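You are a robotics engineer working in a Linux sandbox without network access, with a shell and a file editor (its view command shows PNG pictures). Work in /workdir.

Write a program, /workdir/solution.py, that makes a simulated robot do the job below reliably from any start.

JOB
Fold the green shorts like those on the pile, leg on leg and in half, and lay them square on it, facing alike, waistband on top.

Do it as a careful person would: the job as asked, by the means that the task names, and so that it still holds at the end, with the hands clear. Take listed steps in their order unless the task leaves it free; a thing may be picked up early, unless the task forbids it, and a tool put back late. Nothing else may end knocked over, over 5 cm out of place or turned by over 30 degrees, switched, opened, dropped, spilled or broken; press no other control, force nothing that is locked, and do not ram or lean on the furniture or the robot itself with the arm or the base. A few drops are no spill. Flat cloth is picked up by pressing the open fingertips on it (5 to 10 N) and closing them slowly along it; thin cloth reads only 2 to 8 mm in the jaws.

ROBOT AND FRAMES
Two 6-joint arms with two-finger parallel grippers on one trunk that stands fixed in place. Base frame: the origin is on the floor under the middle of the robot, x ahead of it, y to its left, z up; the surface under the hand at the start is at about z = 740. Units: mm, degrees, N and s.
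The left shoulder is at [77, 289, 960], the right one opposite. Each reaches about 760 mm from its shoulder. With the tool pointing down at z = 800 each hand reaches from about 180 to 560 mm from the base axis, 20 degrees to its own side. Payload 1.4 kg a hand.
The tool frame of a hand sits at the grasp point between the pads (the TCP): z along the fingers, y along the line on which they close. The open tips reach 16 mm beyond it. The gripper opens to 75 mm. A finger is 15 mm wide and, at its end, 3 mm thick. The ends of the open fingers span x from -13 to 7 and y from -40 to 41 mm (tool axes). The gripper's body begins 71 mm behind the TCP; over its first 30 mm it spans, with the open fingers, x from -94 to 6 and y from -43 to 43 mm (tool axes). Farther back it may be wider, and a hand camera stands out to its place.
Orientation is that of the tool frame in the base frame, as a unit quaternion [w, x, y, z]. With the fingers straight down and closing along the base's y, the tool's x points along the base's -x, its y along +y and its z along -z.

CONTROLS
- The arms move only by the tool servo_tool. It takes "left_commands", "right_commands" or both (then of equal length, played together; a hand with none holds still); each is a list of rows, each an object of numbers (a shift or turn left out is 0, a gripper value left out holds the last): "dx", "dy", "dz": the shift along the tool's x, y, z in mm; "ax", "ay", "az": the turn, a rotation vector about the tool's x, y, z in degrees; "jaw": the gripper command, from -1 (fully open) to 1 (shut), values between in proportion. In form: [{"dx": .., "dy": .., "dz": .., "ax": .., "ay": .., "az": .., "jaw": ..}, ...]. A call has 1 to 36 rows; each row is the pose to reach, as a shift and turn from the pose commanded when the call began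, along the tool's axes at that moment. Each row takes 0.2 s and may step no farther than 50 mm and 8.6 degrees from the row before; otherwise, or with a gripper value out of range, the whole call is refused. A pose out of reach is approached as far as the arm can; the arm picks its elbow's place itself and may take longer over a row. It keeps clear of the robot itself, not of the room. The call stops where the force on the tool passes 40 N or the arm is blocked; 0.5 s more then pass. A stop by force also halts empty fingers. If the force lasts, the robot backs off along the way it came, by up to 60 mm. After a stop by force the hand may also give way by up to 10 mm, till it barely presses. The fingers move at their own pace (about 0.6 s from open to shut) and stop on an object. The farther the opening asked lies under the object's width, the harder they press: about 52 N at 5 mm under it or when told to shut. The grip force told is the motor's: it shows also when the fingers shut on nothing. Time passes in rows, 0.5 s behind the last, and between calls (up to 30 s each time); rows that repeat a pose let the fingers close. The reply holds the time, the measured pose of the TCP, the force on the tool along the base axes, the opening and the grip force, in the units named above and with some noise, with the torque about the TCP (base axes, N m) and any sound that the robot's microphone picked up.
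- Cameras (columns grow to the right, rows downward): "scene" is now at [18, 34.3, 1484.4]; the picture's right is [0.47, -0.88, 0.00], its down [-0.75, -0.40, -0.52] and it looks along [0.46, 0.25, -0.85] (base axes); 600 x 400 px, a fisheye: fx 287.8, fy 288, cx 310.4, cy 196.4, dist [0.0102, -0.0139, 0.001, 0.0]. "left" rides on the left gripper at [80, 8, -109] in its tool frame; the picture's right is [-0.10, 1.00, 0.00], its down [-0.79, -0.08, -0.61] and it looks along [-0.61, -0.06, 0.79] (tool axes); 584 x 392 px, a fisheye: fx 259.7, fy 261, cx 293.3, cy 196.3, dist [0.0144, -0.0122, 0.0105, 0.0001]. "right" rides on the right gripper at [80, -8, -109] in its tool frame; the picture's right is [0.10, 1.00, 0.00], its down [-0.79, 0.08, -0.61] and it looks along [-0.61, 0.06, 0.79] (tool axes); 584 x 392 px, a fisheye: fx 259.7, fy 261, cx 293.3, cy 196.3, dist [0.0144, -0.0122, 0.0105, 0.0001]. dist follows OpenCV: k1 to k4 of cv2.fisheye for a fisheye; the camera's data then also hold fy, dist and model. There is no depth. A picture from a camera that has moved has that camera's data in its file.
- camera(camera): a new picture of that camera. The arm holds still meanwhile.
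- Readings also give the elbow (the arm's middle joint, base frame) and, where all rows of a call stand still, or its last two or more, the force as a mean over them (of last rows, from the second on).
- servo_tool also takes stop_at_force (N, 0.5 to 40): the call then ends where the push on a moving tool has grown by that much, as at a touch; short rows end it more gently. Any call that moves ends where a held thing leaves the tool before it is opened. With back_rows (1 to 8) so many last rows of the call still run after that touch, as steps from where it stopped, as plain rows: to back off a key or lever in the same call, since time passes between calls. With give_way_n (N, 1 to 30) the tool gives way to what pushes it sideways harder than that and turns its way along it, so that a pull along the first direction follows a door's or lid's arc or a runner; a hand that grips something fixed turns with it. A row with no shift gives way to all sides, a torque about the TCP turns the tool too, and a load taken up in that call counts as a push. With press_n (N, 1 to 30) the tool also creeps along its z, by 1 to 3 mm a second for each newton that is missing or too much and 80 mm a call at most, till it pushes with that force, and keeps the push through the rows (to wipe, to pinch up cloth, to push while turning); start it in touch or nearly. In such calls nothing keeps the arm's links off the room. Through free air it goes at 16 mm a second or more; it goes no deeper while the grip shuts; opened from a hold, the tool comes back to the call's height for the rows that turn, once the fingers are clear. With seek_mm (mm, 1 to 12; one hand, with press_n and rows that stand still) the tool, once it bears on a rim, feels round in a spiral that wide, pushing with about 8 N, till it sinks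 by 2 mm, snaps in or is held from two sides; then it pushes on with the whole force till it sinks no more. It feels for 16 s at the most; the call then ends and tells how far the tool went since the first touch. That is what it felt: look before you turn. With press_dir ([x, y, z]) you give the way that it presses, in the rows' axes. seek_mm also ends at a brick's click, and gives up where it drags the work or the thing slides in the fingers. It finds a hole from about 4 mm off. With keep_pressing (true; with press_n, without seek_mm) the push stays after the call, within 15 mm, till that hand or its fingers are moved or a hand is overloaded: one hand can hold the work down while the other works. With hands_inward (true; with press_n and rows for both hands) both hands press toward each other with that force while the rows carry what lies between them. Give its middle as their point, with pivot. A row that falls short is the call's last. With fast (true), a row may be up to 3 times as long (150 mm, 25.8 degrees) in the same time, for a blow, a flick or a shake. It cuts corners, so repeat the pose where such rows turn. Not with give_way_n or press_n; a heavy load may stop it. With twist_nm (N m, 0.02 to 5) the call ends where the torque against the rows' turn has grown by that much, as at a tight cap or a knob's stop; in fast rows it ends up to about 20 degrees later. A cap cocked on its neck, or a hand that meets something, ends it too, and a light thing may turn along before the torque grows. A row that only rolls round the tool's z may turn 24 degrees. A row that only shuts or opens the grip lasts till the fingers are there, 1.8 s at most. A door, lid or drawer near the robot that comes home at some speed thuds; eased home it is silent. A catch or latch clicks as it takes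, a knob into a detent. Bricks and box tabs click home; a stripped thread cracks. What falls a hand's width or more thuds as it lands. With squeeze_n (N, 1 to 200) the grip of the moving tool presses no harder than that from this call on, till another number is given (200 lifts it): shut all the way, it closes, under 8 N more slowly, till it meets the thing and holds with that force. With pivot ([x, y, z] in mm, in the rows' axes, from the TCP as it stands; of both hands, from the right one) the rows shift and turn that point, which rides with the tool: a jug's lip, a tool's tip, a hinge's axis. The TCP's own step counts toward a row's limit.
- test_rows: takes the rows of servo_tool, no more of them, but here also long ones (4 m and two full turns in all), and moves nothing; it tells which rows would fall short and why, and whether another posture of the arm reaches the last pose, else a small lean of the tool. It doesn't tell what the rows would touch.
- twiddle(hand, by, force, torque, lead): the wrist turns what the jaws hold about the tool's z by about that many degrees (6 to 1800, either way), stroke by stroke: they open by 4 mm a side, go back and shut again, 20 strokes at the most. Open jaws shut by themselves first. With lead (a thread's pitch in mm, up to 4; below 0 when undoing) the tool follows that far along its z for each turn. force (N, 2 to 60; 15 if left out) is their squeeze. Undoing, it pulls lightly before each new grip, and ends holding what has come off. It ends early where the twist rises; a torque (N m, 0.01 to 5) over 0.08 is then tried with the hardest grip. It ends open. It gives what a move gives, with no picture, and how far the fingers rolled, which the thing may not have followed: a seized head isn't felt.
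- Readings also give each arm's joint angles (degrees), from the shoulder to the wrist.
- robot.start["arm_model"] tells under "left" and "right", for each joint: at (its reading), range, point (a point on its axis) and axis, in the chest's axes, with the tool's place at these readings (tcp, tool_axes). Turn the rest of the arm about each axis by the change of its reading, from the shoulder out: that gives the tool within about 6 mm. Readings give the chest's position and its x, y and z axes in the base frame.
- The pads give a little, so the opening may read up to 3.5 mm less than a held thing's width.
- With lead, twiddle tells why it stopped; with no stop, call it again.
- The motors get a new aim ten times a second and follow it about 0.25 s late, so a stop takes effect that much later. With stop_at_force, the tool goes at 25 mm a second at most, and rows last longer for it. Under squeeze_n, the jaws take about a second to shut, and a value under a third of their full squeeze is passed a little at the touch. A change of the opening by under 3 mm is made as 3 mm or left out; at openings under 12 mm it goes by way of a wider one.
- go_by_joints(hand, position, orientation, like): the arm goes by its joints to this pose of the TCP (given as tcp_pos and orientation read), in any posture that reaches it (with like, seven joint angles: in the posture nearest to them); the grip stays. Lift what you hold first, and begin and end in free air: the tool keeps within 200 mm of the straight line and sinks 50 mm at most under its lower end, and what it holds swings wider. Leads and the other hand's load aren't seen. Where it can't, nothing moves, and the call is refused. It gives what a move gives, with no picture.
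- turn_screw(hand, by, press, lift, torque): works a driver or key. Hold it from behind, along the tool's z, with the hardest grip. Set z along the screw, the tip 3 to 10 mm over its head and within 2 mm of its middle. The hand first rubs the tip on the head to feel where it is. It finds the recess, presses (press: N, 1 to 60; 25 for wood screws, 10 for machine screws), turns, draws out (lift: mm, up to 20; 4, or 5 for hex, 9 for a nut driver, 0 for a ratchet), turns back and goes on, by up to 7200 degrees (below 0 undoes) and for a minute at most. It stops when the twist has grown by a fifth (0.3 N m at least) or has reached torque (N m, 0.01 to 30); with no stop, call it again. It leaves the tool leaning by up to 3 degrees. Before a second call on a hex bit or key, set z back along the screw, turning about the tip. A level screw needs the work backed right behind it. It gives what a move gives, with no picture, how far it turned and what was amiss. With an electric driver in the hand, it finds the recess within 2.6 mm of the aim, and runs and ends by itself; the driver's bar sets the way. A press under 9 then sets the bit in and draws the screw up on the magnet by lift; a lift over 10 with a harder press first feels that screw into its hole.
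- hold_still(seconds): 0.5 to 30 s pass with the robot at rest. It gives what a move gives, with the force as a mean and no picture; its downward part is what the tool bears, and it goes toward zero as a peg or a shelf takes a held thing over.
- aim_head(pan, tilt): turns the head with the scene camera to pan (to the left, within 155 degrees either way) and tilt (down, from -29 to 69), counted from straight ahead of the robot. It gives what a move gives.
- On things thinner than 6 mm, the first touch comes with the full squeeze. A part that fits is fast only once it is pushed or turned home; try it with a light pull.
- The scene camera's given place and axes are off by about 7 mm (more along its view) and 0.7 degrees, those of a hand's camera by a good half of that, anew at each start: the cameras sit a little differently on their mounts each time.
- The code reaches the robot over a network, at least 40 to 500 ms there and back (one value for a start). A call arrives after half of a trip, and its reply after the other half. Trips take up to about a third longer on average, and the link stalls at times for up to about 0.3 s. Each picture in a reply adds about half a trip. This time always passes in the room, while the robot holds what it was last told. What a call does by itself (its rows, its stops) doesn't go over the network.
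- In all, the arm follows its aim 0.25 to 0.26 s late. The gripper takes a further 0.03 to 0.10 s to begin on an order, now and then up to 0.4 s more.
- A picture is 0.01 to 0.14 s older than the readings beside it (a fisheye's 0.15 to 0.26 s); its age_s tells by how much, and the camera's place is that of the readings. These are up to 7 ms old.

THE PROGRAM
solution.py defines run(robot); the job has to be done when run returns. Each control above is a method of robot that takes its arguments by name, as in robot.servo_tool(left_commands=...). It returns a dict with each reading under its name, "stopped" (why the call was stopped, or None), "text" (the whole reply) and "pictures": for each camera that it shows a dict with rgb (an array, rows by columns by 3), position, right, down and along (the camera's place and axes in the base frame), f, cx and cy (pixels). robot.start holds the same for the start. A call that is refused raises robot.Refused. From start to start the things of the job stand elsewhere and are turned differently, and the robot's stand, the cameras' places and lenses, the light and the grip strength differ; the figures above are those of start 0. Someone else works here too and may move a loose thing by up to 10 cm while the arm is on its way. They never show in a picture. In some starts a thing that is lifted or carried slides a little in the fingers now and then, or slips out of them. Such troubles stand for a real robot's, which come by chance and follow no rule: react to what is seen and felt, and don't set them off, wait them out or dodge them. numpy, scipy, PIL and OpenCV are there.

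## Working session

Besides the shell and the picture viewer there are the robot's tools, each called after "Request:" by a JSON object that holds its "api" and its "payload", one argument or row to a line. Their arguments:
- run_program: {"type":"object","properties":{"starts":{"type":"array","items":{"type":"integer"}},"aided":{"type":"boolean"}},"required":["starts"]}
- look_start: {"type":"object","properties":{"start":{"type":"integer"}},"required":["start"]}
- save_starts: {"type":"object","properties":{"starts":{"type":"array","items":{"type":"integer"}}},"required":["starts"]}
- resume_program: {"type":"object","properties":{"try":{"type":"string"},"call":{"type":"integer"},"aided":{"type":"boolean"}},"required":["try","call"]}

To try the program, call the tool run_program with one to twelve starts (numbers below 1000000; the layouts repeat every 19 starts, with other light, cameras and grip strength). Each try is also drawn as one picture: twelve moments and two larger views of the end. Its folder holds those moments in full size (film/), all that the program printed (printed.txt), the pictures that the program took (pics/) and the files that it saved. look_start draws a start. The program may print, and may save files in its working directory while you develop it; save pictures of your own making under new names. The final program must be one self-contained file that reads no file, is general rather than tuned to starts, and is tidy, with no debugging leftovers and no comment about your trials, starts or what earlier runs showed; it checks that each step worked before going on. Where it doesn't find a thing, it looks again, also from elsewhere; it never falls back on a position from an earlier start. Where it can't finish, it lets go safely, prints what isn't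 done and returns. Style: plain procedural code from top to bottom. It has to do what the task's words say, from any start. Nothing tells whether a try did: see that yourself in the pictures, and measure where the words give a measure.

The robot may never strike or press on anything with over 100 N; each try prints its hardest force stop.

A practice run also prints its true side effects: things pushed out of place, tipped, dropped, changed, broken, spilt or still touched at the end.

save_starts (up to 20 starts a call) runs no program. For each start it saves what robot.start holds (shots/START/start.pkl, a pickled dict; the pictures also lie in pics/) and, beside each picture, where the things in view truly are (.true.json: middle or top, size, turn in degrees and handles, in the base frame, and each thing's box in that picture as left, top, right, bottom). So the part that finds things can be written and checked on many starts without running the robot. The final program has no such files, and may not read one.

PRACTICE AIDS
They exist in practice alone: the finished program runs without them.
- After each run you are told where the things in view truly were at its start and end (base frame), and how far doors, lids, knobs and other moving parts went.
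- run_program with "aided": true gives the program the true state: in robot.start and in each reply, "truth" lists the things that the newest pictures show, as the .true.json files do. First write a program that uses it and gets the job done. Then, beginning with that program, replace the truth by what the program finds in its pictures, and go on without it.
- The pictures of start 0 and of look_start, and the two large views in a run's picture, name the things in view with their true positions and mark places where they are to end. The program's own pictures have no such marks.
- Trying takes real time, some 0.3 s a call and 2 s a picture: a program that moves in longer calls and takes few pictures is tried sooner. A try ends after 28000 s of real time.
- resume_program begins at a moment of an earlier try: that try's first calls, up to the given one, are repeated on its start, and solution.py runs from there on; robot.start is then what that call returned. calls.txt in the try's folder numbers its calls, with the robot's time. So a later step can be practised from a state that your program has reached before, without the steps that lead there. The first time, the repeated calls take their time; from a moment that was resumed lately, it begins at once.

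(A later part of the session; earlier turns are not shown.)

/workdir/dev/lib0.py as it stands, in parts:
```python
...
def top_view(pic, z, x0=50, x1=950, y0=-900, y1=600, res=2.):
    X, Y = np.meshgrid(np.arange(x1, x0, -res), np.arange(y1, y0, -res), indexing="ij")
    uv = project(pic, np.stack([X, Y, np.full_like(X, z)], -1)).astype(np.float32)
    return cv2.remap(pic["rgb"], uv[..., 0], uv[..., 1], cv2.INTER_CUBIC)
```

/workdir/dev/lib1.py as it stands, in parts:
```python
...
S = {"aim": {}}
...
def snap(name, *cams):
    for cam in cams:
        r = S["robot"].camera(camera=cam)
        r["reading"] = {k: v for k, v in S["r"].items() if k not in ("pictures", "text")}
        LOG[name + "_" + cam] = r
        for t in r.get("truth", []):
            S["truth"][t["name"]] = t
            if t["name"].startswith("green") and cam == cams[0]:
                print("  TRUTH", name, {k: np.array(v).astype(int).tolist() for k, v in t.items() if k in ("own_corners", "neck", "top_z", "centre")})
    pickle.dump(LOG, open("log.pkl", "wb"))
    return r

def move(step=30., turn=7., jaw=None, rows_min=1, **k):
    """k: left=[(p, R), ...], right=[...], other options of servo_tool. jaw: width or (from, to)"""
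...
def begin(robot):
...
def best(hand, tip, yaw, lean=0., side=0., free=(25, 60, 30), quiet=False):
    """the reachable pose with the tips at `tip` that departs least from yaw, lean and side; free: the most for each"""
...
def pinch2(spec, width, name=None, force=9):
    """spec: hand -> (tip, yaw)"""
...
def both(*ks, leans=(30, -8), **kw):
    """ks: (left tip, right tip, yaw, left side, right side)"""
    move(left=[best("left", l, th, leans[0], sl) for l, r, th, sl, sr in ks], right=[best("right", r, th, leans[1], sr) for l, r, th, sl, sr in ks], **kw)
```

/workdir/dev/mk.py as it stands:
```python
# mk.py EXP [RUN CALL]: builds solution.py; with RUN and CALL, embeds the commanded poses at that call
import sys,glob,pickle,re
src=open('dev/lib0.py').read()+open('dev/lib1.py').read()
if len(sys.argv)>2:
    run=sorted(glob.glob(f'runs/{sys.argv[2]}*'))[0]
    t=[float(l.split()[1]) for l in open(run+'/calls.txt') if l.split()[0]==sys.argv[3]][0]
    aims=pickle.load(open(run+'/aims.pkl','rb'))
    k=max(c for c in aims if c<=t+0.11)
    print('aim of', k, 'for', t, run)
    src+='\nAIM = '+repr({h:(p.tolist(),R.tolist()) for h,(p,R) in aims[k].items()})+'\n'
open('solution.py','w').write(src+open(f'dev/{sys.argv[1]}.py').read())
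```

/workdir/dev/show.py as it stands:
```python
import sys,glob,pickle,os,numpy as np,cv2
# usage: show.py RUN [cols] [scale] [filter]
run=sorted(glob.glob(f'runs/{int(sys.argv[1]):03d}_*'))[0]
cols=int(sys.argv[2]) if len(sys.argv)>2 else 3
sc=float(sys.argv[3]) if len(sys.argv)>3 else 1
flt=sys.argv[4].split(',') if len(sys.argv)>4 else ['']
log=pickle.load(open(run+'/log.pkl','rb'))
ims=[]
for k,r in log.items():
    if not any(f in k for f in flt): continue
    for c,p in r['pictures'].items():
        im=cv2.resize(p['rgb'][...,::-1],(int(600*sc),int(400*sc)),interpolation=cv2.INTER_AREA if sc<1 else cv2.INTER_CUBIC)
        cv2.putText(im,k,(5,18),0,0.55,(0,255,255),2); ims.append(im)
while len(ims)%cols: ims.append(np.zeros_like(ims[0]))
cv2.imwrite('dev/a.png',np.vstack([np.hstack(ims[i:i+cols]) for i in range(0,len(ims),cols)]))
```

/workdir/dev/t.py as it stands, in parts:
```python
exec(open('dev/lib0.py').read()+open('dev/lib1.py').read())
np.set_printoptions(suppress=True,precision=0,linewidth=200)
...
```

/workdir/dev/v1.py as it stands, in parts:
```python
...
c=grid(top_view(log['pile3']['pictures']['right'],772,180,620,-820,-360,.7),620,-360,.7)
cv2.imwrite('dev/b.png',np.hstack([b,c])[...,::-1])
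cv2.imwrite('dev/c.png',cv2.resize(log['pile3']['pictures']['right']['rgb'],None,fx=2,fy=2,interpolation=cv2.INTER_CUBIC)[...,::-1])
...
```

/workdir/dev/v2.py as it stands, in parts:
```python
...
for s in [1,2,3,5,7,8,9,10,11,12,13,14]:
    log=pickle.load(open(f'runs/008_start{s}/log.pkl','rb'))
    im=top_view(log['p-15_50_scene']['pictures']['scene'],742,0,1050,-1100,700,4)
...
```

Request:
{"api": "run_program", "payload": {
  "starts": [0],
  "aided": true
}}

```text
start 0: the program ran to its end; ended at 14 s after 16 calls; force stops 0; side effects: none; picture: runs/019_start0/film.png
truly, at the start (base frame, mm): green shorts middle [463.0, 15.0, 743.0], its own corners (two of the hem, then the upper outer ends) [[242.0, 344.0, 746.0], [209.0, -289.0, 746.0], [694.0, -196.0, 747.0], [714.0, 197.0, 751.0]], the middle of its top edge [705.0, 2.0, 742.0], 100% lying open; folded beige shorts middle [399.0, -588.0, 764.0], turned -78.0 degrees; folded blue shorts middle [394.0, -583.0, 748.0], turned -81.0 degrees
truly, at the end (base frame, mm): green shorts middle [436.0, 49.0, 744.0], its own corners (two of the hem, then the upper outer ends) [[150.0, 305.0, 744.0], [283.0, -250.0, 743.0], [695.0, -130.0, 745.0], [638.0, 261.0, 750.0]], the middle of its top edge [671.0, 68.0, 742.0], 93% lying open
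move left tip=[387.8 203.6 774.7] lean=1 F=[-1.4, 0.7, 1.3] w=0.0 g=29.9 t=3.6  err [ 4.5 -5.1 -5.3] [2s]
move right tip=[ 363.6 -166.3  778.1] lean=2 F=[-1.5, 0.3, 0.9] w=0.0 g=39.9 t=3.6  err [ 1.7  3.9 -1.9] [2s]
move left tip=[387.9 204.1 740.2] lean=1 F=[-1.1, -0.2, 6.7] w=0.0 g=30.1 t=5.1  err [ 6.9 -5.9  3.8] [7s]
move right tip=[ 364.  -166.4  742.1] lean=1 F=[-2.2, -1.5, 6.1] w=0.0 g=40.7 t=5.1  err [4.3 6.1 5.3] [7s]
  TRUTH p0 {'centre': [463, 15, 742], 'top_z': 758, 'own_corners': [[242, 344, 746], [209, -289, 746], [694, -196, 746], [714, 197, 750]], 'neck': [705, 2, 742]}
want [array([348., 210., 745.]), array([ 376., -142.,  745.])]
move left tip=[373.3 202.3 741.4] lean=5 F=[3.6, -1.1, 9.5] w=0.0 g=30.4 t=7.1  err [25.7 -9.1  3.4] [13s]
move right tip=[ 370.1 -145.4  741.8] lean=1 F=[-2.3, -3.2, 7.3] w=0.0 g=39.7 t=7.1  err [-3.3 -0.7  6.2] [13s]
  TRUTH p1 {'centre': [458, 22, 742], 'top_z': 757, 'own_corners': [[227, 339, 744], [227, -283, 745], [692, -184, 746], [700, 210, 750]], 'neck': [699, 15, 742]}
want [array([318., 208., 745.]), array([ 388., -111.,  745.])]
move left tip=[347.5 200.9 741.7] lean=6 F=[3.9, 0.4, 8.9] w=0.0 g=30.1 t=9.1  err [29.2 -8.7  2.6] [8s]
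move right tip=[ 381.  -117.6  741.8] lean=1 F=[-2.8, -2.1, 4.6] w=0.0 g=40.8 t=9.1  err [-3.8 -3.7  7.5] [8s]
  TRUTH p2 {'centre': [448, 36, 743], 'top_z': 778, 'own_corners': [[192, 324, 744], [259, -276, 745], [692, -156, 745], [673, 239, 750]], 'neck': [688, 44, 742]}
want [array([294., 203., 745.]), array([396., -79., 745.])]
move left tip=[320.2 195.4 741.7] lean=5 F=[3.8, -0.5, 9.0] w=0.0 g=30.2 t=11.2  err [ 26.5 -10.1   1.8] [9s]
move right tip=[393.7 -82.9 742. ] lean=1 F=[-2.1, -1.8, 5.7] w=0.0 g=39.9 t=11.2  err [ 0.2 -1.6  9.1] [9s]
  TRUTH p3 {'centre': [438, 49, 744], 'top_z': 778, 'own_corners': [[155, 307, 744], [284, -250, 745], [695, -133, 745], [642, 259, 750]], 'neck': [673, 66, 742]}
move left tip=[291.6 202.1 782.6] lean=1 F=[0.4, -0.3, -0.9] w=0.0 g=29.8 t=13.6  err [ -1.9  -1.1 -12.4] [18s]
move right tip=[397.1 -79.8 781.4] lean=0 F=[1.5, 1.3, -1.3] w=0.0 g=40.0 t=13.6  err [  0.8  -1.2 -13.6] [18s]
  TRUTH p4 {'centre': [436, 49, 744], 'top_z': 779, 'own_corners': [[150, 305, 744], [283, -250, 743], [695, -130, 745], [638, 261, 750]], 'neck': [671, 68, 742]}
```

```bash
cd /workdir; cat runs/019_start0/printed.txt; python3 dev/show.py 19 3 0.9 right,p4
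```

```text
move left tip=[387.8 203.6 774.7] lean=1 F=[-1.4, 0.7, 1.3] w=0.0 g=29.9 t=3.6  err [ 4.5 -5.1 -5.3] [2s]
move right tip=[ 363.6 -166.3  778.1] lean=2 F=[-1.5, 0.3, 0.9] w=0.0 g=39.9 t=3.6  err [ 1.7  3.9 -1.9] [2s]
move left tip=[387.9 204.1 740.2] lean=1 F=[-1.1, -0.2, 6.7] w=0.0 g=30.1 t=5.1  err [ 6.9 -5.9  3.8] [7s]
move right tip=[ 364.  -166.4  742.1] lean=1 F=[-2.2, -1.5, 6.1] w=0.0 g=40.7 t=5.1  err [4.3 6.1 5.3] [7s]
  TRUTH p0 {'centre': [463, 15, 742], 'top_z': 758, 'own_corners': [[242, 344, 746], [209, -289, 746], [694, -196, 746], [714, 197, 750]], 'neck': [705, 2, 742]}
want [array([348., 210., 745.]), array([ 376., -142.,  745.])]
move left tip=[373.3 202.3 741.4] lean=5 F=[3.6, -1.1, 9.5] w=0.0 g=30.4 t=7.1  err [25.7 -9.1  3.4] [13s]
move right tip=[ 370.1 -145.4  741.8] lean=1 F=[-2.3, -3.2, 7.3] w=0.0 g=39.7 t=7.1  err [-3.3 -0.7  6.2] [13s]
  TRUTH p1 {'centre': [458, 22, 742], 'top_z': 757, 'own_corners': [[227, 339, 744], [227, -283, 745], [692, -184, 746], [700, 210, 750]], 'neck': [699, 15, 742]}
want [array([318., 208., 745.]), array([ 388., -111.,  745.])]
move left tip=[347.5 200.9 741.7] lean=6 F=[3.9, 0.4, 8.9] w=0.0 g=30.1 t=9.1  err [29.2 -8.7  2.6] [8s]
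move right tip=[ 381.  -117.6  741.8] lean=1 F=[-2.8, -2.1, 4.6] w=0.0 g=40.8 t=9.1  err [-3.8 -3.7  7.5] [8s]
  TRUTH p2 {'centre': [448, 36, 743], 'top_z': 778, 'own_corners': [[192, 324, 744], [259, -276, 745], [692, -156, 745], [673, 239, 750]], 'neck': [688, 44, 742]}
want [array([294., 203., 745.]), array([396., -79., 745.])]
move left tip=[320.2 195.4 741.7] lean=5 F=[3.8, -0.5, 9.0] w=0.0 g=30.2 t=11.2  err [ 26.5 -10.1   1.8] [9s]
move right tip=[393.7 -82.9 742. ] lean=1 F=[-2.1, -1.8, 5.7] w=0.0 g=39.9 t=11.2  err [ 0.2 -1.6  9.1] [9s]
  TRUTH p3 {'centre': [438, 49, 744], 'top_z': 778, 'own_corners': [[155, 307, 744], [284, -250, 745], [695, -133, 745], [642, 259, 750]], 'neck': [673, 66, 742]}
move left tip=[291.6 202.1 782.6] lean=1 F=[0.4, -0.3, -0.9] w=0.0 g=29.8 t=13.6  err [ -1.9  -1.1 -12.4] [18s]
move right tip=[397.1 -79.8 781.4] lean=0 F=[1.5, 1.3, -1.3] w=0.0 g=40.0 t=13.6  err [  0.8  -1.2 -13.6] [18s]
  TRUTH p4 {'centre': [436, 49, 744], 'top_z': 779, 'own_corners': [[150, 305, 744], [283, -250, 743], [695, -130, 745], [638, 261, 750]], 'neck': [671, 68, 742]}
```

View /workdir/dev/a.png

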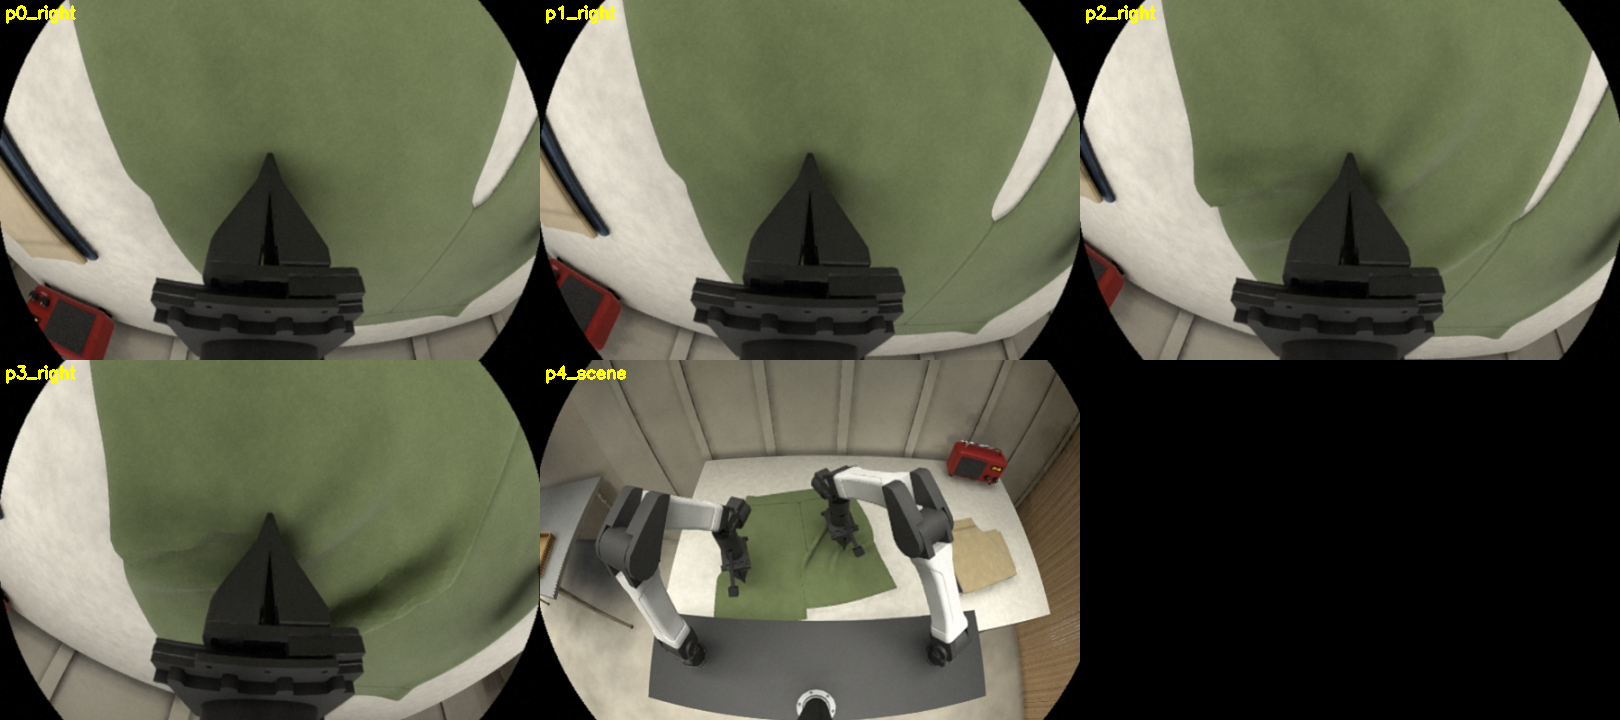

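```bash
cd /workdir; cat > dev/e14.py <<'E'

def run(robot):
    begin(robot)
    move(left=[best("left", (520, 300, 860), 0, 20)], right=[best("right", (255, 36, 785), 0, -5, 38)], step=45)
    spec = pinch2({"left": (np.array([632, 27, 740.]), 0)}, 50, "w")
    both(((630, 25, 800), (255, 30, 830), 0, 0, 38), ((625, 25, 900), (250, -10, 930), 5, 0, 35), ((615, 10, 990), (245, -75, 1035), 12, 0, 25), step=35)
    snap("hang", "scene", "left", "right")
    both(((615, 60, 930), (245, -10, 965), 10, 0, 25), ((618, 150, 840), (243, 105, 860), 6, -10, 25), ((620, 235, 765), (242, 215, 765), 2, -25, 15), step=25)
    snap("laid", "scene", "left", "right")
    move(left=[S["aim"]["left"]], right=[S["aim"]["right"]], jaw=36)
    both(((620, 272, 765), (242, 250, 765), 2, -25, 15), ((620, 272, 830), (242, 240, 830), 2, -10, 20), step=25)
    move(left=[best("left", (300, 450, 900), 30)], right=[best("right", (280, -400, 900), -20)], step=48)
    snap("d", "scene")
E
python3 dev/mk.py e14 015 21
```

```text
aim of 41.5 for 42.2 runs/015_start0
```

Request:
{"api": "resume_program", "payload": {
  "try": "015_start0",
  "call": 21,
  "aided": true
}}

```text
start 0: the program ran to its end; ended at 73 s after 21 calls; force stops 0; side effects: none; picture: runs/020_start0/film.png
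truly, at the start (base frame, mm): green shorts middle [463.0, 15.0, 743.0], its own corners (two of the hem, then the upper outer ends) [[242.0, 344.0, 746.0], [209.0, -289.0, 746.0], [694.0, -196.0, 747.0], [714.0, 197.0, 751.0]], the middle of its top edge [705.0, 2.0, 742.0], 100% lying open; folded beige shorts middle [399.0, -588.0, 764.0], turned -78.0 degrees; folded blue shorts middle [394.0, -583.0, 748.0], turned -81.0 degrees
truly, at the end (base frame, mm): green shorts middle [433.0, 115.0, 747.0], its own corners (two of the hem, then the upper outer ends) [[184.0, -28.0, 741.0], [184.0, -40.0, 761.0], [669.0, 41.0, 743.0], [643.0, 127.0, 741.0]], the middle of its top edge [671.0, 234.0, 752.0], 50% lying open; folded beige shorts middle [399.0, -588.0, 764.0], turned -78.0 degrees; folded blue shorts middle [394.0, -583.0, 748.0], turned -81.0 degrees
, 27, 744], 'top_z': 780, 'own_corners': [[178, 268, 744], [173, -206, 745], [667, -175, 744], [670, 219, 749]], 'neck': [689, 24, 742]}
move left tip=[639.6  16.7 750.1] lean=39 F=[0.6, -0.7, 14.3] w=3.9 g=52.3 t=53.5  err [ 51.8 -30.4  75.7] [38s]
  TRUTH w1 {'centre': [446, 25, 744], 'top_z': 780, 'own_corners': [[197, 278, 744], [182, -208, 744], [674, -164, 745], [682, 192, 752]], 'neck': [689, 24, 765]}
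move left tip=[639.8  18.3 755. ] lean=41 F=[-6.2, 1.2, 5.1] w=3.9 g=52.2 t=55.3  err [ 7.2 -8.3 12.5] [12s]
   best left [630  25 800] -> [ 0. 38. -2.] 
   best left [625  25 900] -> [ 2. 42. -2.] 
   best left [615  10 990] -> [10. 52. -5.] 
   best right [ 245  -75 1035] -> [12. -3. 25.] 
move left tip=[609.3   8.9 966.2] lean=50 F=[-2.2, 2.0, -1.8] w=3.9 g=52.1 t=58.5  err [ -5.2  -0.8 -23.1] [22s]
move right tip=[ 250.   -74.3 1021.3] lean=25 F=[0.1, -0.4, -2.5] w=4.2 g=10.5 t=58.5  err [  4.9   0.6 -13.8] [22s]
  TRUTH hang {'centre': [417, -37, 878], 'top_z': 1027, 'own_corners': [[155, -74, 776], [163, -122, 774], [639, -27, 776], [623, 54, 789]], 'neck': [660, 22, 964]}
   best left [615  60 930] -> [10. 42. -2.] 
   best right [242 215 765] -> [  4. -16.  20.] 
move left tip=[616.6 225.7 764. ] lean=39 F=[-5.2, -1.1, 0.7] w=3.9 g=52.1 t=64.3  err [-3.3 -9.  -1.2] [37s]
move right tip=[246.9 214.6 769.1] lean=25 F=[-1.1, -2.2, 0.7] w=4.2 g=10.2 t=64.3  err [ 4.6 -0.8  4.1] [37s]
  TRUTH laid {'centre': [433, 115, 748], 'top_z': 772, 'own_corners': [[184, -27, 742], [184, -44, 759], [668, 45, 743], [642, 127, 741]], 'neck': [668, 231, 759]}
move left tip=[617.8 226.7 764.8] lean=39 F=[0.6, -0.4, 0.7] w=35.9 g=0.0 t=66.8  err [-2.2 -8.  -0.4] [9s]
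move right tip=[247.  215.  769.1] lean=25 F=[-1.8, -4.1, 0.7] w=36.1 g=0.0 t=66.8  err [ 4.7 -0.4  4.1] [9s]
   best right [242 250 765] -> [ -3. -20.  25.] 
   best right [242 240 830] -> [ 2. -8. 22.] 
move left tip=[619.4 268.2 809.9] lean=32 F=[1.8, 0.6, -0.9] w=35.9 g=0.1 t=68.8  err [ -0.5  -3.4 -20.1] [12s]
move right tip=[241.4 241.7 823.7] lean=25 F=[-0.4, -0.2, -1.0] w=36.1 g=0.1 t=68.8  err [-0.6  1.4 -6.4] [12s]
move left tip=[306.  448.4 884.1] lean=2 F=[2.2, 0.7, -0.4] w=35.9 g=0.2 t=72.5  err [  5.8  -1.2 -15.9] [4s]
move right tip=[ 284.2 -397.9  891. ] lean=2 F=[-1.6, 1.3, -1.1] w=36.1 g=0.1 t=72.5  err [ 3.8  1.7 -9. ] [4s]
  TRUTH d {'centre': [433, 115, 747], 'top_z': 772, 'own_corners': [[184, -28, 741], [184, -40, 761], [669, 41, 743], [643, 127, 741]], 'neck': [671, 234, 752]}
```

```bash
cd /workdir; cat runs/020_start0/printed.txt | head -12; python3 dev/show.py 20 3 0.9
```

```text
   best right [255  36 785] -> [  2. -12.  38.] 
move left tip=[514.9 296.6 853.6] lean=20 F=[-2.8, -1.2, -1.0] w=0.0 g=29.4 t=44.2  err [-5.1 -3.1 -6.4] [25s]
move right tip=[255.   36.1 774.9] lean=39 F=[1.5, 0.8, -0.4] w=4.2 g=10.6 t=44.2  err [ -0.1   0.1 -10.1] [25s]
   best left [632.  27. 742.] -> [ 0. 38.  0.] 
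move left tip=[642.6  18.5 784.5] lean=40 F=[-2.7, 2.8, -0.2] w=49.9 g=0.1 t=46.4  err [10.1 -7.9 12.1] [35s]
move left tip=[635.8  19.2 750.5] lean=37 F=[0.4, 0.6, 14.5] w=49.9 g=0.0 t=48.8  err [ 46.1 -25.5  74.4] [36s]
   Mx 0.33 F [0.4, 0.6, 14.5] ytilt -1.3 z 750.5
move left tip=[636.3  20.3 750. ] lean=38 F=[1.3, 0.9, 13.9] w=49.7 g=0.0 t=49.8  err [ 48.1 -26.4  75.2] [14s]
   Mx 0.23 F [1.3, 0.9, 13.9] ytilt -2.6 z 750.0
move left tip=[636.8  21.4 749.7] lean=38 F=[1.0, -0.8, 14.7] w=49.9 g=0.1 t=50.8  err [ 49.2 -26.   75.4] [12s]
   Mx 0.01 F [1.0, -0.8, 14.7] ytilt -3.6 z 749.7
  TRUTH w0 {'centre': [438, 27, 744], 'top_z': 780, 'own_corners': [[178, 268, 744], [173, -206, 745], [667, -175, 744], [670, 219, 749]], 'neck': [689, 24, 742]}
```

View /workdir/dev/a.png

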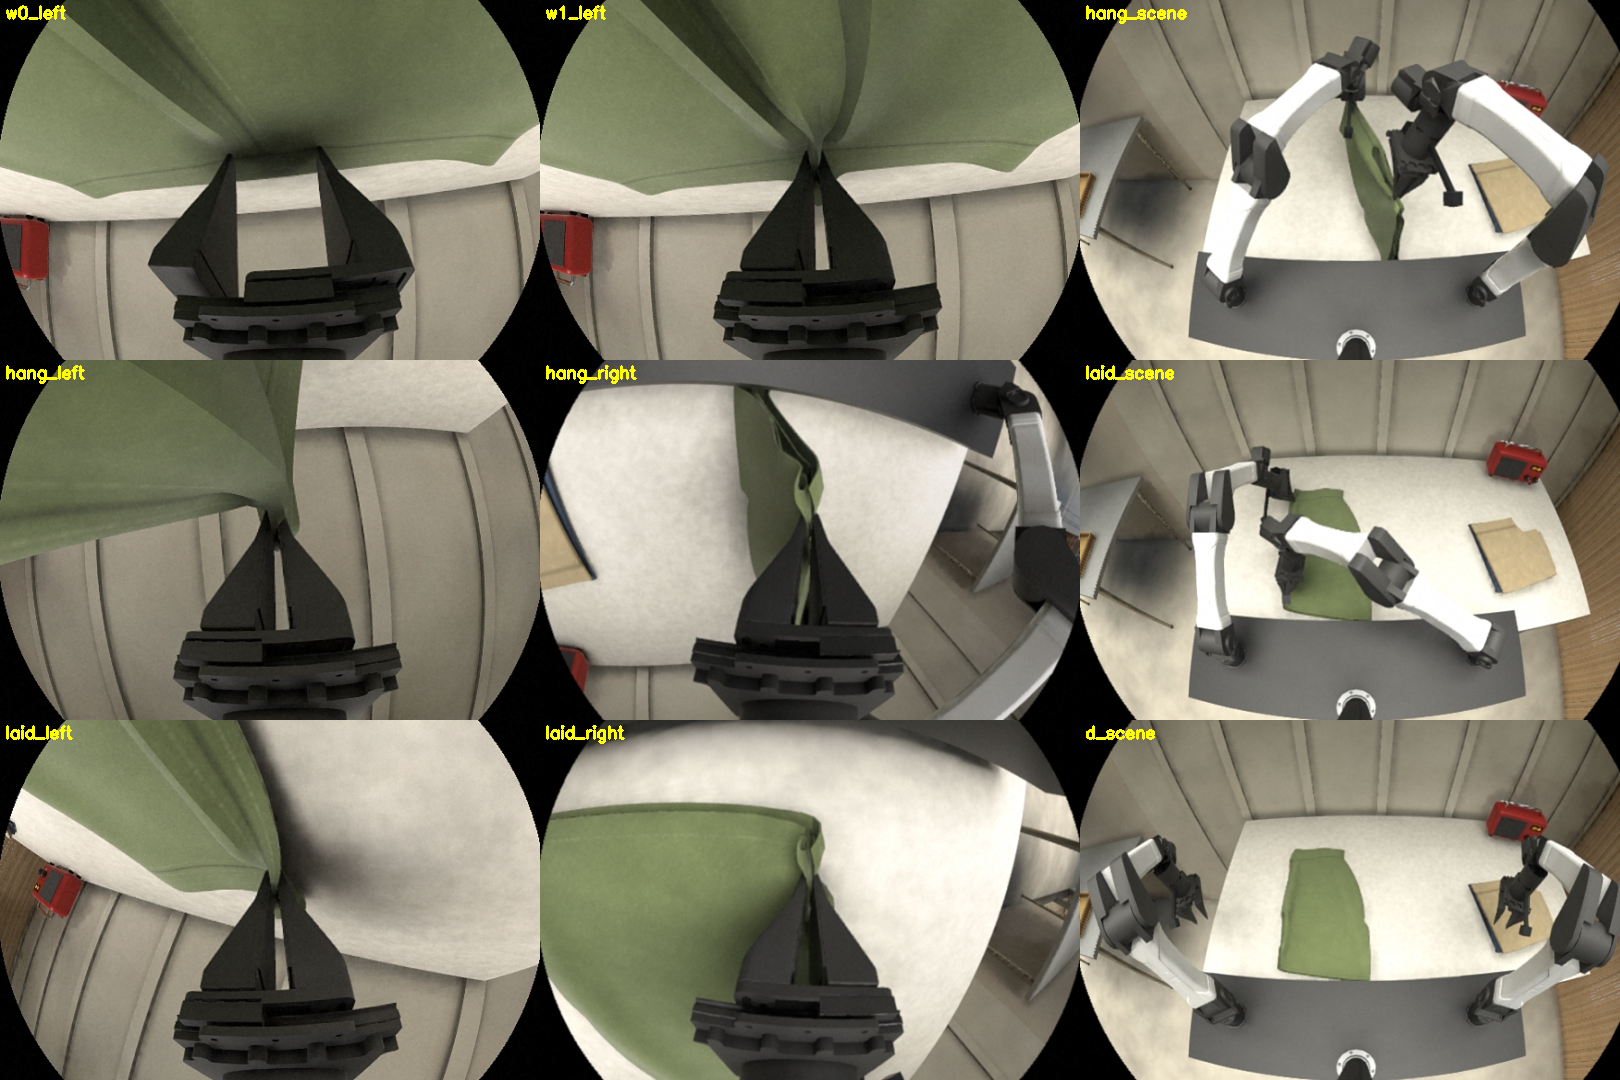

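```bash
cd /workdir; cat > dev/top.py <<'E'
import sys,glob,pickle
exec(open('dev/lib0.py').read())
# usage: top.py RUN keys [y0 y1 res]
run=sorted(glob.glob(f'runs/{sys.argv[1].zfill(3)}*'))[0]
log=pickle.load(open(run+'/log.pkl','rb'))
y0,y1,res=map(float,sys.argv[3:6]) if len(sys.argv)>3 else (-900,400,1.6)
ims=[]
for k in sys.argv[2].split(','):
    im=top_view(log[k+'_scene']['pictures']['scene'],755,120,760,y0,y1,res)[...,::-1].copy()
    cv2.putText(im,k,(5,18),0,0.55,(0,255,255),2); ims.append(im)
n=max(1,min(len(ims),1700//ims[0].shape[1]))
while len(ims)%n: ims.append(0*ims[0])
cv2.imwrite('dev/b.png',np.vstack([np.hstack(ims[i:i+n]) for i in range(0,len(ims),n)]))
E
python3 dev/top.py 20 d -150 350 0.9; tail -3 runs/020_start0/calls.txt
```

```text
40 68.8 s servo_tool
41 72.5 s servo_tool
42 72.8 s camera
```

View /workdir/dev/b.png

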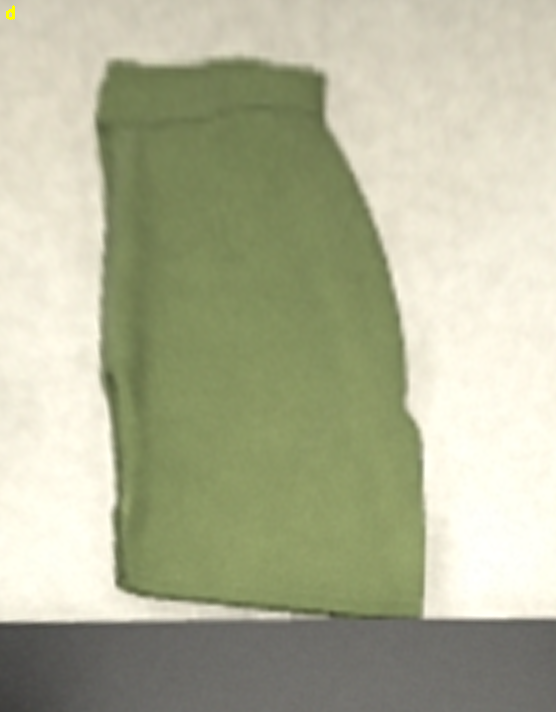

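```bash
cd /workdir; sed -n '28,36p' runs/020_start0/calls.txt; cat > dev/e15.py <<'E'

def run(robot):
    begin(robot)
    both(((635, 55, 960), (280, -90, 1020), 22, 0, 22), ((640, 125, 938), (288, -25, 970), 22, -10, 22), ((630, 190, 908), (280, 40, 915), 22, -15, 25),
         ((615, 260, 842), (262, 120, 840), 21, -20, 22), ((596, 335, 765), (240, 200, 765), 21, -30, 15), step=25)
    move(left=[S["aim"]["left"]], right=[S["aim"]["right"]], jaw=36)
    both(((584, 370, 765), (232, 235, 765), 21, -30, 15), ((584, 370, 830), (240, 225, 830), 21, -10, 20), step=25)
    move(left=[best("left", (400, 480, 880), 0)], right=[best("right", (400, -250, 880), -40)], step=48)
    snap("d", "scene")
E
python3 dev/mk.py e15 020 34
```

```text
28 53.5 s servo_tool
29 53.8 s camera
30 55.3 s servo_tool
31 58.5 s servo_tool
32 58.8 s camera
33 59.2 s camera
34 59.6 s camera
35 64.3 s servo_tool
36 64.5 s camera
aim of 58.5 for 59.6 runs/020_start0
```

Request:
{"api": "resume_program", "payload": {
  "try": "020_start0",
  "call": 34,
  "aided": true
}}

```text
start 0: the program ran to its end; ended at 72 s after 5 calls; force stops 0; side effects: none; picture: runs/021_start0/film.png
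truly, at the start (base frame, mm): green shorts middle [463.0, 15.0, 743.0], its own corners (two of the hem, then the upper outer ends) [[242.0, 344.0, 746.0], [209.0, -289.0, 746.0], [694.0, -196.0, 747.0], [714.0, 197.0, 751.0]], the middle of its top edge [705.0, 2.0, 742.0], 100% lying open; folded beige shorts middle [399.0, -588.0, 764.0], turned -78.0 degrees; folded blue shorts middle [394.0, -583.0, 748.0], turned -81.0 degrees
truly, at the end (base frame, mm): green shorts middle [452.0, 165.0, 747.0], its own corners (two of the hem, then the upper outer ends) [[239.0, 2.0, 741.0], [260.0, -59.0, 742.0], [700.0, 163.0, 743.0], [654.0, 234.0, 741.0]], the middle of its top edge [646.0, 348.0, 753.0], 50% lying open; folded blue shorts middle [394.0, -583.0, 748.0], turned -81.0 degrees; folded beige shorts middle [399.0, -588.0, 764.0], turned -78.0 degrees
   best left [635  55 960] -> [20. 52. -5.] 
   best left [640 125 938] -> [ 22.  38. -12.] 
   best right [ 280  -90 1020] -> [22.  2. 22.] 
   best right [240 200 765] -> [ 18. -10.  22.] 
move left tip=[599.5 327.8 763.6] lean=42 F=[-1.0, -0.8, 2.0] w=3.9 g=51.6 t=65.2  err [ 3.4 -7.  -1.5] [36s]
move right tip=[243.4 201.5 771.2] lean=25 F=[-2.7, -6.2, 0.2] w=4.2 g=9.9 t=65.2  err [3.1 1.2 6.2] [36s]
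move left tip=[599.3 327.9 763.6] lean=42 F=[-0.7, -1.0, 0.4] w=35.9 g=0.1 t=66.4  err [ 3.2 -6.9 -1.6] [10s]
move right tip=[244.2 202.6 771.1] lean=25 F=[-1.4, -3.9, 1.2] w=36.1 g=0.1 t=66.4  err [3.8 2.2 6.1] [10s]
   best right [232 235 765] -> [ 21. -10.  32.] 
   best right [240 225 830] -> [18. -0. 22.] 
move left tip=[581.6 365.4 806.7] lean=31 F=[-2.6, -0.9, -2.0] w=35.9 g=0.1 t=68.6  err [ -2.1  -4.1 -23.1] [12s]
move right tip=[238.4 224.8 819.9] lean=23 F=[0.7, 0.8, -0.5] w=36.1 g=0.1 t=68.6  err [ -1.5  -0.3 -10.2] [12s]
move left tip=[398.4 473.1 857.3] lean=2 F=[-1.5, -0.3, -0.2] w=35.9 g=0.0 t=71.8  err [ -1.4  -6.3 -22.7] [4s]
move right tip=[ 399.8 -248.4  873.4] lean=2 F=[-0.4, 0.9, -0.8] w=36.1 g=0.0 t=71.8  err [-0.6  1.2 -6.6] [4s]
  TRUTH d {'centre': [452, 165, 747], 'top_z': 772, 'own_corners': [[239, 2, 741], [260, -59, 742], [700, 163, 743], [654, 234, 741]], 'neck': [646, 348, 753]}
```

```bash
cd /workdir; python3 dev/top.py 21 d -200 450 0.9; tail -3 runs/021_start0/calls.txt
```

```text
37 68.6 s servo_tool
38 71.8 s servo_tool
39 72.1 s camera
```

View /workdir/dev/b.png

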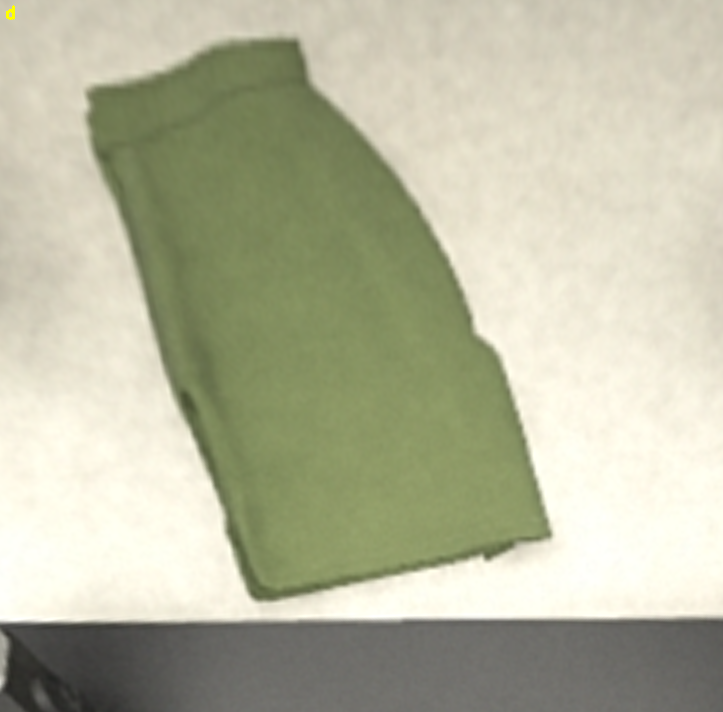

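```bash
cd /workdir; python3 - <<'E'
import pickle,cv2,numpy as np
log=pickle.load(open('runs/020_start0/log.pkl','rb'))
a=log['hang_scene']['pictures']['scene']['rgb'][100:310,250:410,::-1]
b=log['hang_right']['pictures']['right']['rgb'][0:210,180:340,::-1]
f=lambda im:cv2.resize(np.clip(im*1.5,0,255).astype(np.uint8),None,fx=4.5,fy=4.5,interpolation=cv2.INTER_CUBIC)
cv2.imwrite('dev/a.png',np.hstack([f(a),f(b)]))
E
ls runs/021_start0/film
```

```text
00_42s.png
01_49s.png
02_49s.png
03_55s.png
04_55s.png
05_65s.png
06_65s.png
07_72s.png
08_72s.png
09_72s.png
10_72s.png
11_72s.png
```

View /workdir/dev/a.png

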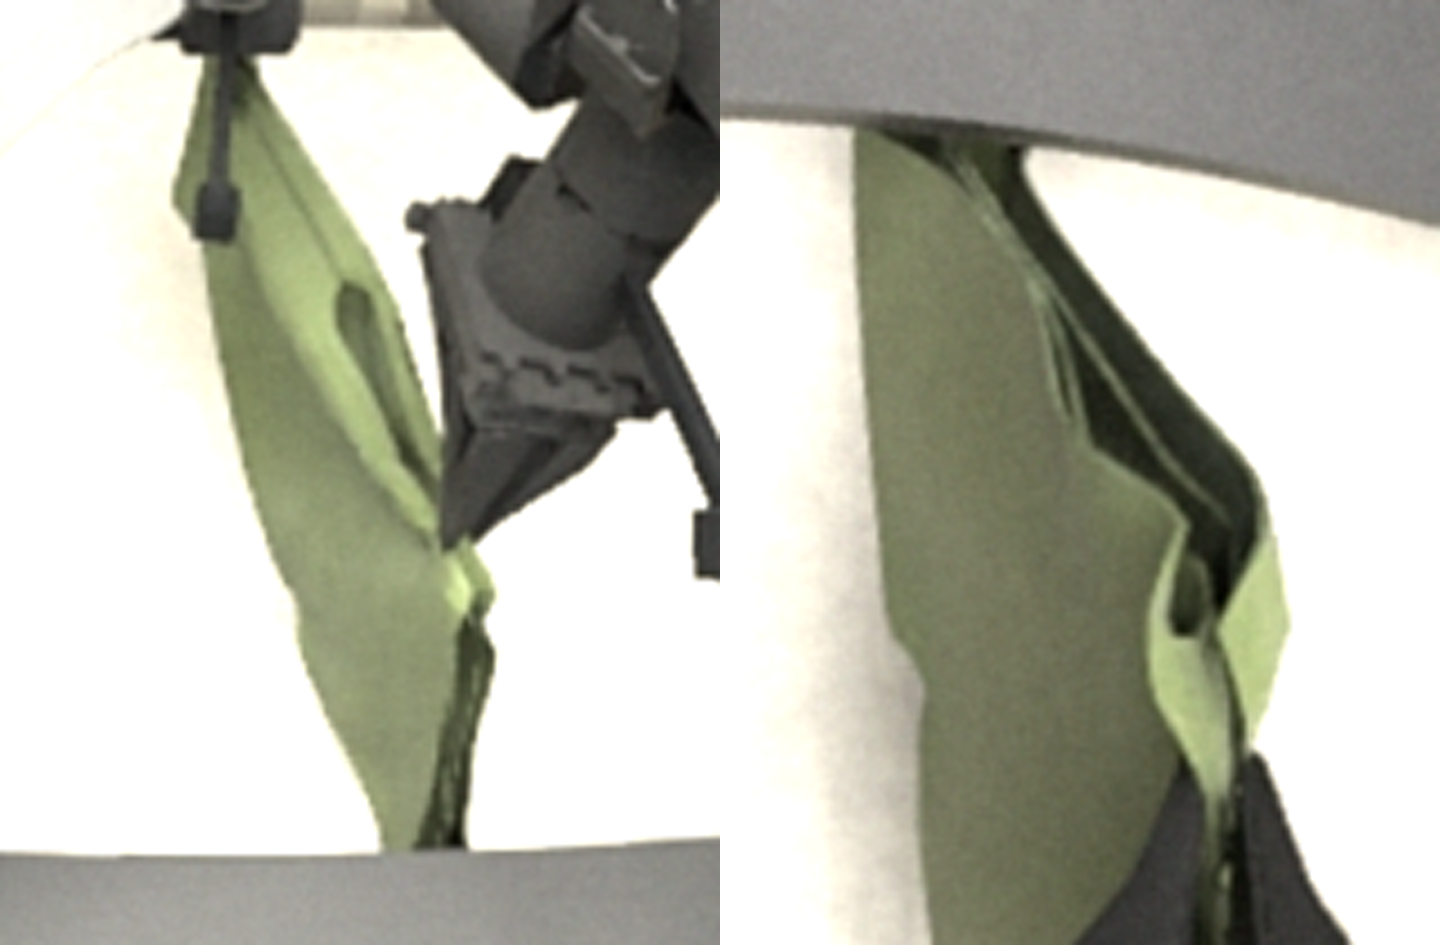

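```bash
cd /workdir; cat > dev/e15.py <<'E'

def run(robot):
    begin(robot)
    both(((620, 15, 1035), (282, -150, 1110), 26, 0, 20), step=25)
    snap("hang", "scene", "right")
    both(((625, 65, 1000), (284, -90, 1065), 25, -5, 20), ((628, 135, 955), (282, -15, 1000), 24, -10, 22), ((622, 200, 905), (272, 55, 925), 22, -15, 25),
         ((610, 265, 842), (258, 125, 848), 21, -20, 22), ((596, 335, 765), (240, 200, 765), 21, -30, 15), step=25)
    move(left=[S["aim"]["left"]], right=[S["aim"]["right"]], jaw=36)
    both(((584, 370, 765), (232, 235, 765), 21, -30, 15), ((584, 370, 830), (240, 225, 830), 21, -10, 20), step=25)
    move(left=[best("left", (400, 480, 880), 0)], right=[best("right", (400, -250, 880), -40)], step=48)
    snap("d", "scene")
E
python3 dev/mk.py e15 020 34
```

```text
aim of 58.5 for 59.6 runs/020_start0
```

Request:
{"api": "resume_program", "payload": {
  "try": "020_start0",
  "call": 34,
  "aided": true
}}

```text
start 0: the program ran to its end; ended at 75 s after 8 calls; force stops 0; side effects: none; picture: runs/022_start0/film.png
truly, at the start (base frame, mm): green shorts middle [463.0, 15.0, 743.0], its own corners (two of the hem, then the upper outer ends) [[242.0, 344.0, 746.0], [209.0, -289.0, 746.0], [694.0, -196.0, 747.0], [714.0, 197.0, 751.0]], the middle of its top edge [705.0, 2.0, 742.0], 100% lying open; folded beige shorts middle [399.0, -588.0, 764.0], turned -78.0 degrees; folded blue shorts middle [394.0, -583.0, 748.0], turned -81.0 degrees
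truly, at the end (base frame, mm): green shorts middle [448.0, 166.0, 747.0], its own corners (two of the hem, then the upper outer ends) [[240.0, -21.0, 742.0], [257.0, -58.0, 744.0], [700.0, 159.0, 744.0], [645.0, 239.0, 741.0]], the middle of its top edge [645.0, 347.0, 750.0], 51% lying open; folded blue shorts middle [394.0, -583.0, 748.0], turned -81.0 degrees; folded beige shorts middle [399.0, -588.0, 764.0], turned -78.0 degrees
   best left [ 620   15 1035] -> [24. 65. -8.] 
   best right [ 282 -150 1110] -> [26. 27. 18.] 
move left tip=[ 612.9    7.2 1012. ] lean=62 F=[-3.3, -0.3, -2.1] w=3.9 g=51.2 t=61.6  err [ -6.9  -7.2 -22.2] [18s]
move right tip=[ 289.7 -151.2 1095.7] lean=32 F=[2.5, 1.3, -0.1] w=3.9 g=9.7 t=61.6  err [  7.6  -1.1 -14.3] [18s]
  TRUTH hang {'centre': [435, -82, 938], 'top_z': 1099, 'own_corners': [[182, -184, 846], [201, -224, 849], [642, -19, 827], [608, 57, 842]], 'neck': [656, 33, 1014]}
   best left [ 625   65 1000] -> [ 22.  50. -10.] 
   best left [628 135 955] -> [ 24.  38. -10.] 
   best right [ 284  -90 1065] -> [22. 12. 22.] 
   best right [ 282  -15 1000] -> [24. -3. 24.] 
   best right [240 200 765] -> [ 18. -10.  22.] 
move left tip=[600.  326.5 764.5] lean=42 F=[-0.4, -1.7, 1.5] w=3.6 g=51.8 t=68.5  err [ 3.9 -8.3 -0.6] [58s]
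move right tip=[245.4 202.4 767.7] lean=25 F=[-0.8, -1.3, 1.2] w=3.9 g=8.8 t=68.5  err [5.1 2.1 2.7] [58s]
move left tip=[599.3 327.4 763. ] lean=42 F=[-0.9, -1.2, -0.4] w=35.9 g=0.1 t=69.7  err [ 3.2 -7.4 -2.1] [13s]
move right tip=[245.9 203.3 768. ] lean=25 F=[-2.4, -3.8, -0.6] w=35.9 g=0.0 t=69.7  err [5.6 3.  3. ] [13s]
   best right [232 235 765] -> [ 21. -10.  32.] 
   best right [240 225 830] -> [18. -0. 22.] 
move left tip=[580.8 366.4 808.7] lean=31 F=[-2.6, 0.7, -0.3] w=35.9 g=0.2 t=71.7  err [ -2.9  -3.2 -21.1] [14s]
move right tip=[239.6 222.3 821.5] lean=23 F=[-0.4, -1.6, -2.1] w=35.9 g=0.0 t=71.7  err [-0.3 -2.7 -8.6] [14s]
move left tip=[403.  474.2 858.8] lean=2 F=[1.2, -0.7, -0.7] w=35.9 g=0.1 t=74.8  err [  3.2  -5.3 -21.2] [4s]
move right tip=[ 400.7 -248.4  876.3] lean=2 F=[-2.8, 0.8, 0.0] w=35.9 g=0.2 t=74.8  err [ 0.3  1.3 -3.7] [4s]
  TRUTH d {'centre': [448, 166, 747], 'top_z': 772, 'own_corners': [[240, -21, 742], [257, -58, 744], [700, 159, 744], [645, 239, 741]], 'neck': [645, 347, 750]}
```

```bash
cd /workdir; python3 dev/top.py 22 hang,d -250 450 0.9; tail -3 runs/022_start0/calls.txt
```

```text
40 71.7 s servo_tool
41 74.8 s servo_tool
42 75.1 s camera
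```

View /workdir/dev/b.png

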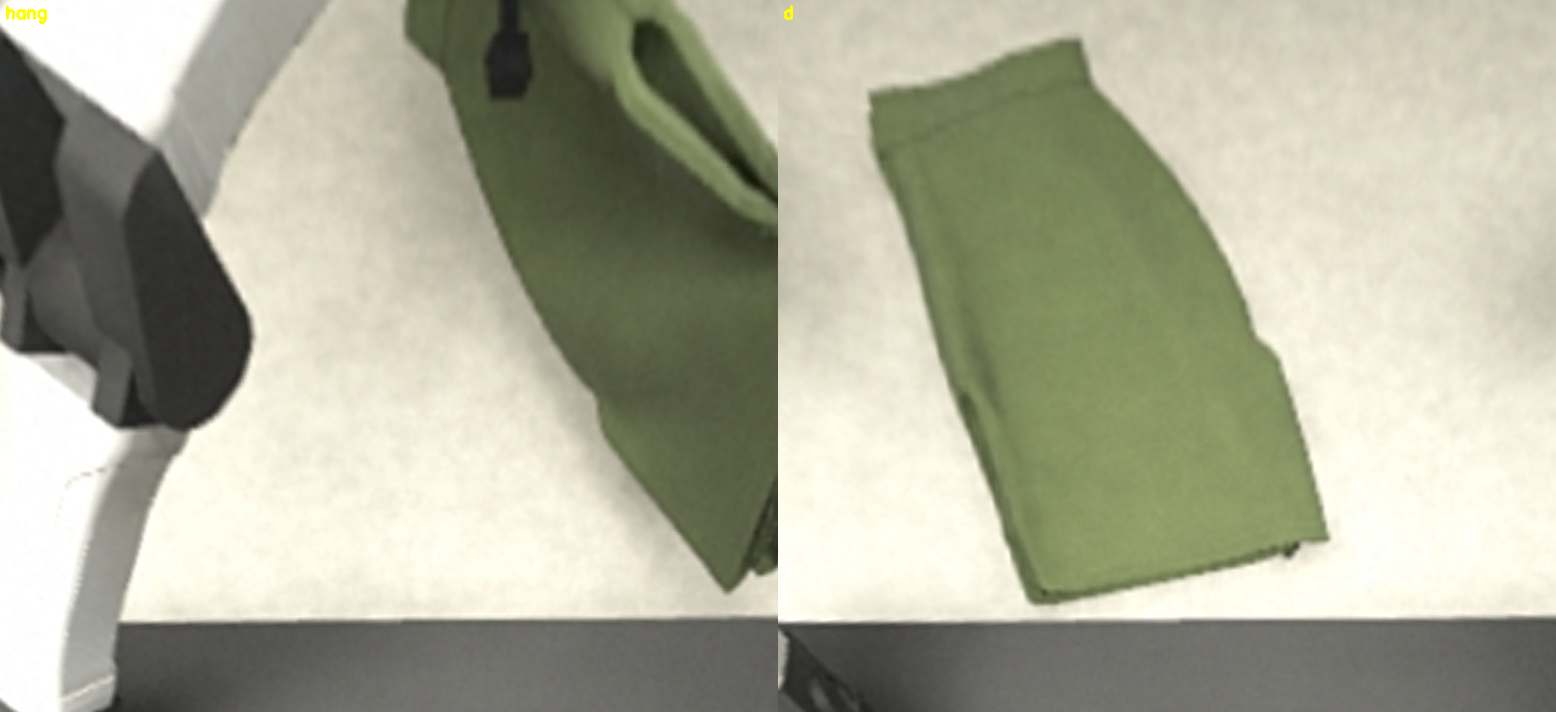

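```bash
cd /workdir; sed -n '34,38p' runs/022_start0/calls.txt; cat > dev/e15.py <<'E'

def run(robot):
    begin(robot)
    ks = [((625, 65, 1000), (284, -90, 1065), 25, -5, 20), ((626, 100, 977), (283, -52, 1032), 24, -10, 22), ((628, 135, 955), (282, -15, 1000), 24, -10, 22), ((625, 168, 930), (277, 20, 962), 24, -10, 22), ((622, 200, 905), (272, 55, 925), 22, -15, 25)]
    for i, k in enumerate(ks):
        both(k, step=25)
        snap("k%d" % i, "scene")
E
python3 dev/mk.py e15 022 37
```

```text
34 59.6 s camera
35 61.6 s servo_tool
36 61.9 s camera
37 62.3 s camera
38 68.5 s servo_tool
aim of 61.6 for 62.3 runs/022_start0
```

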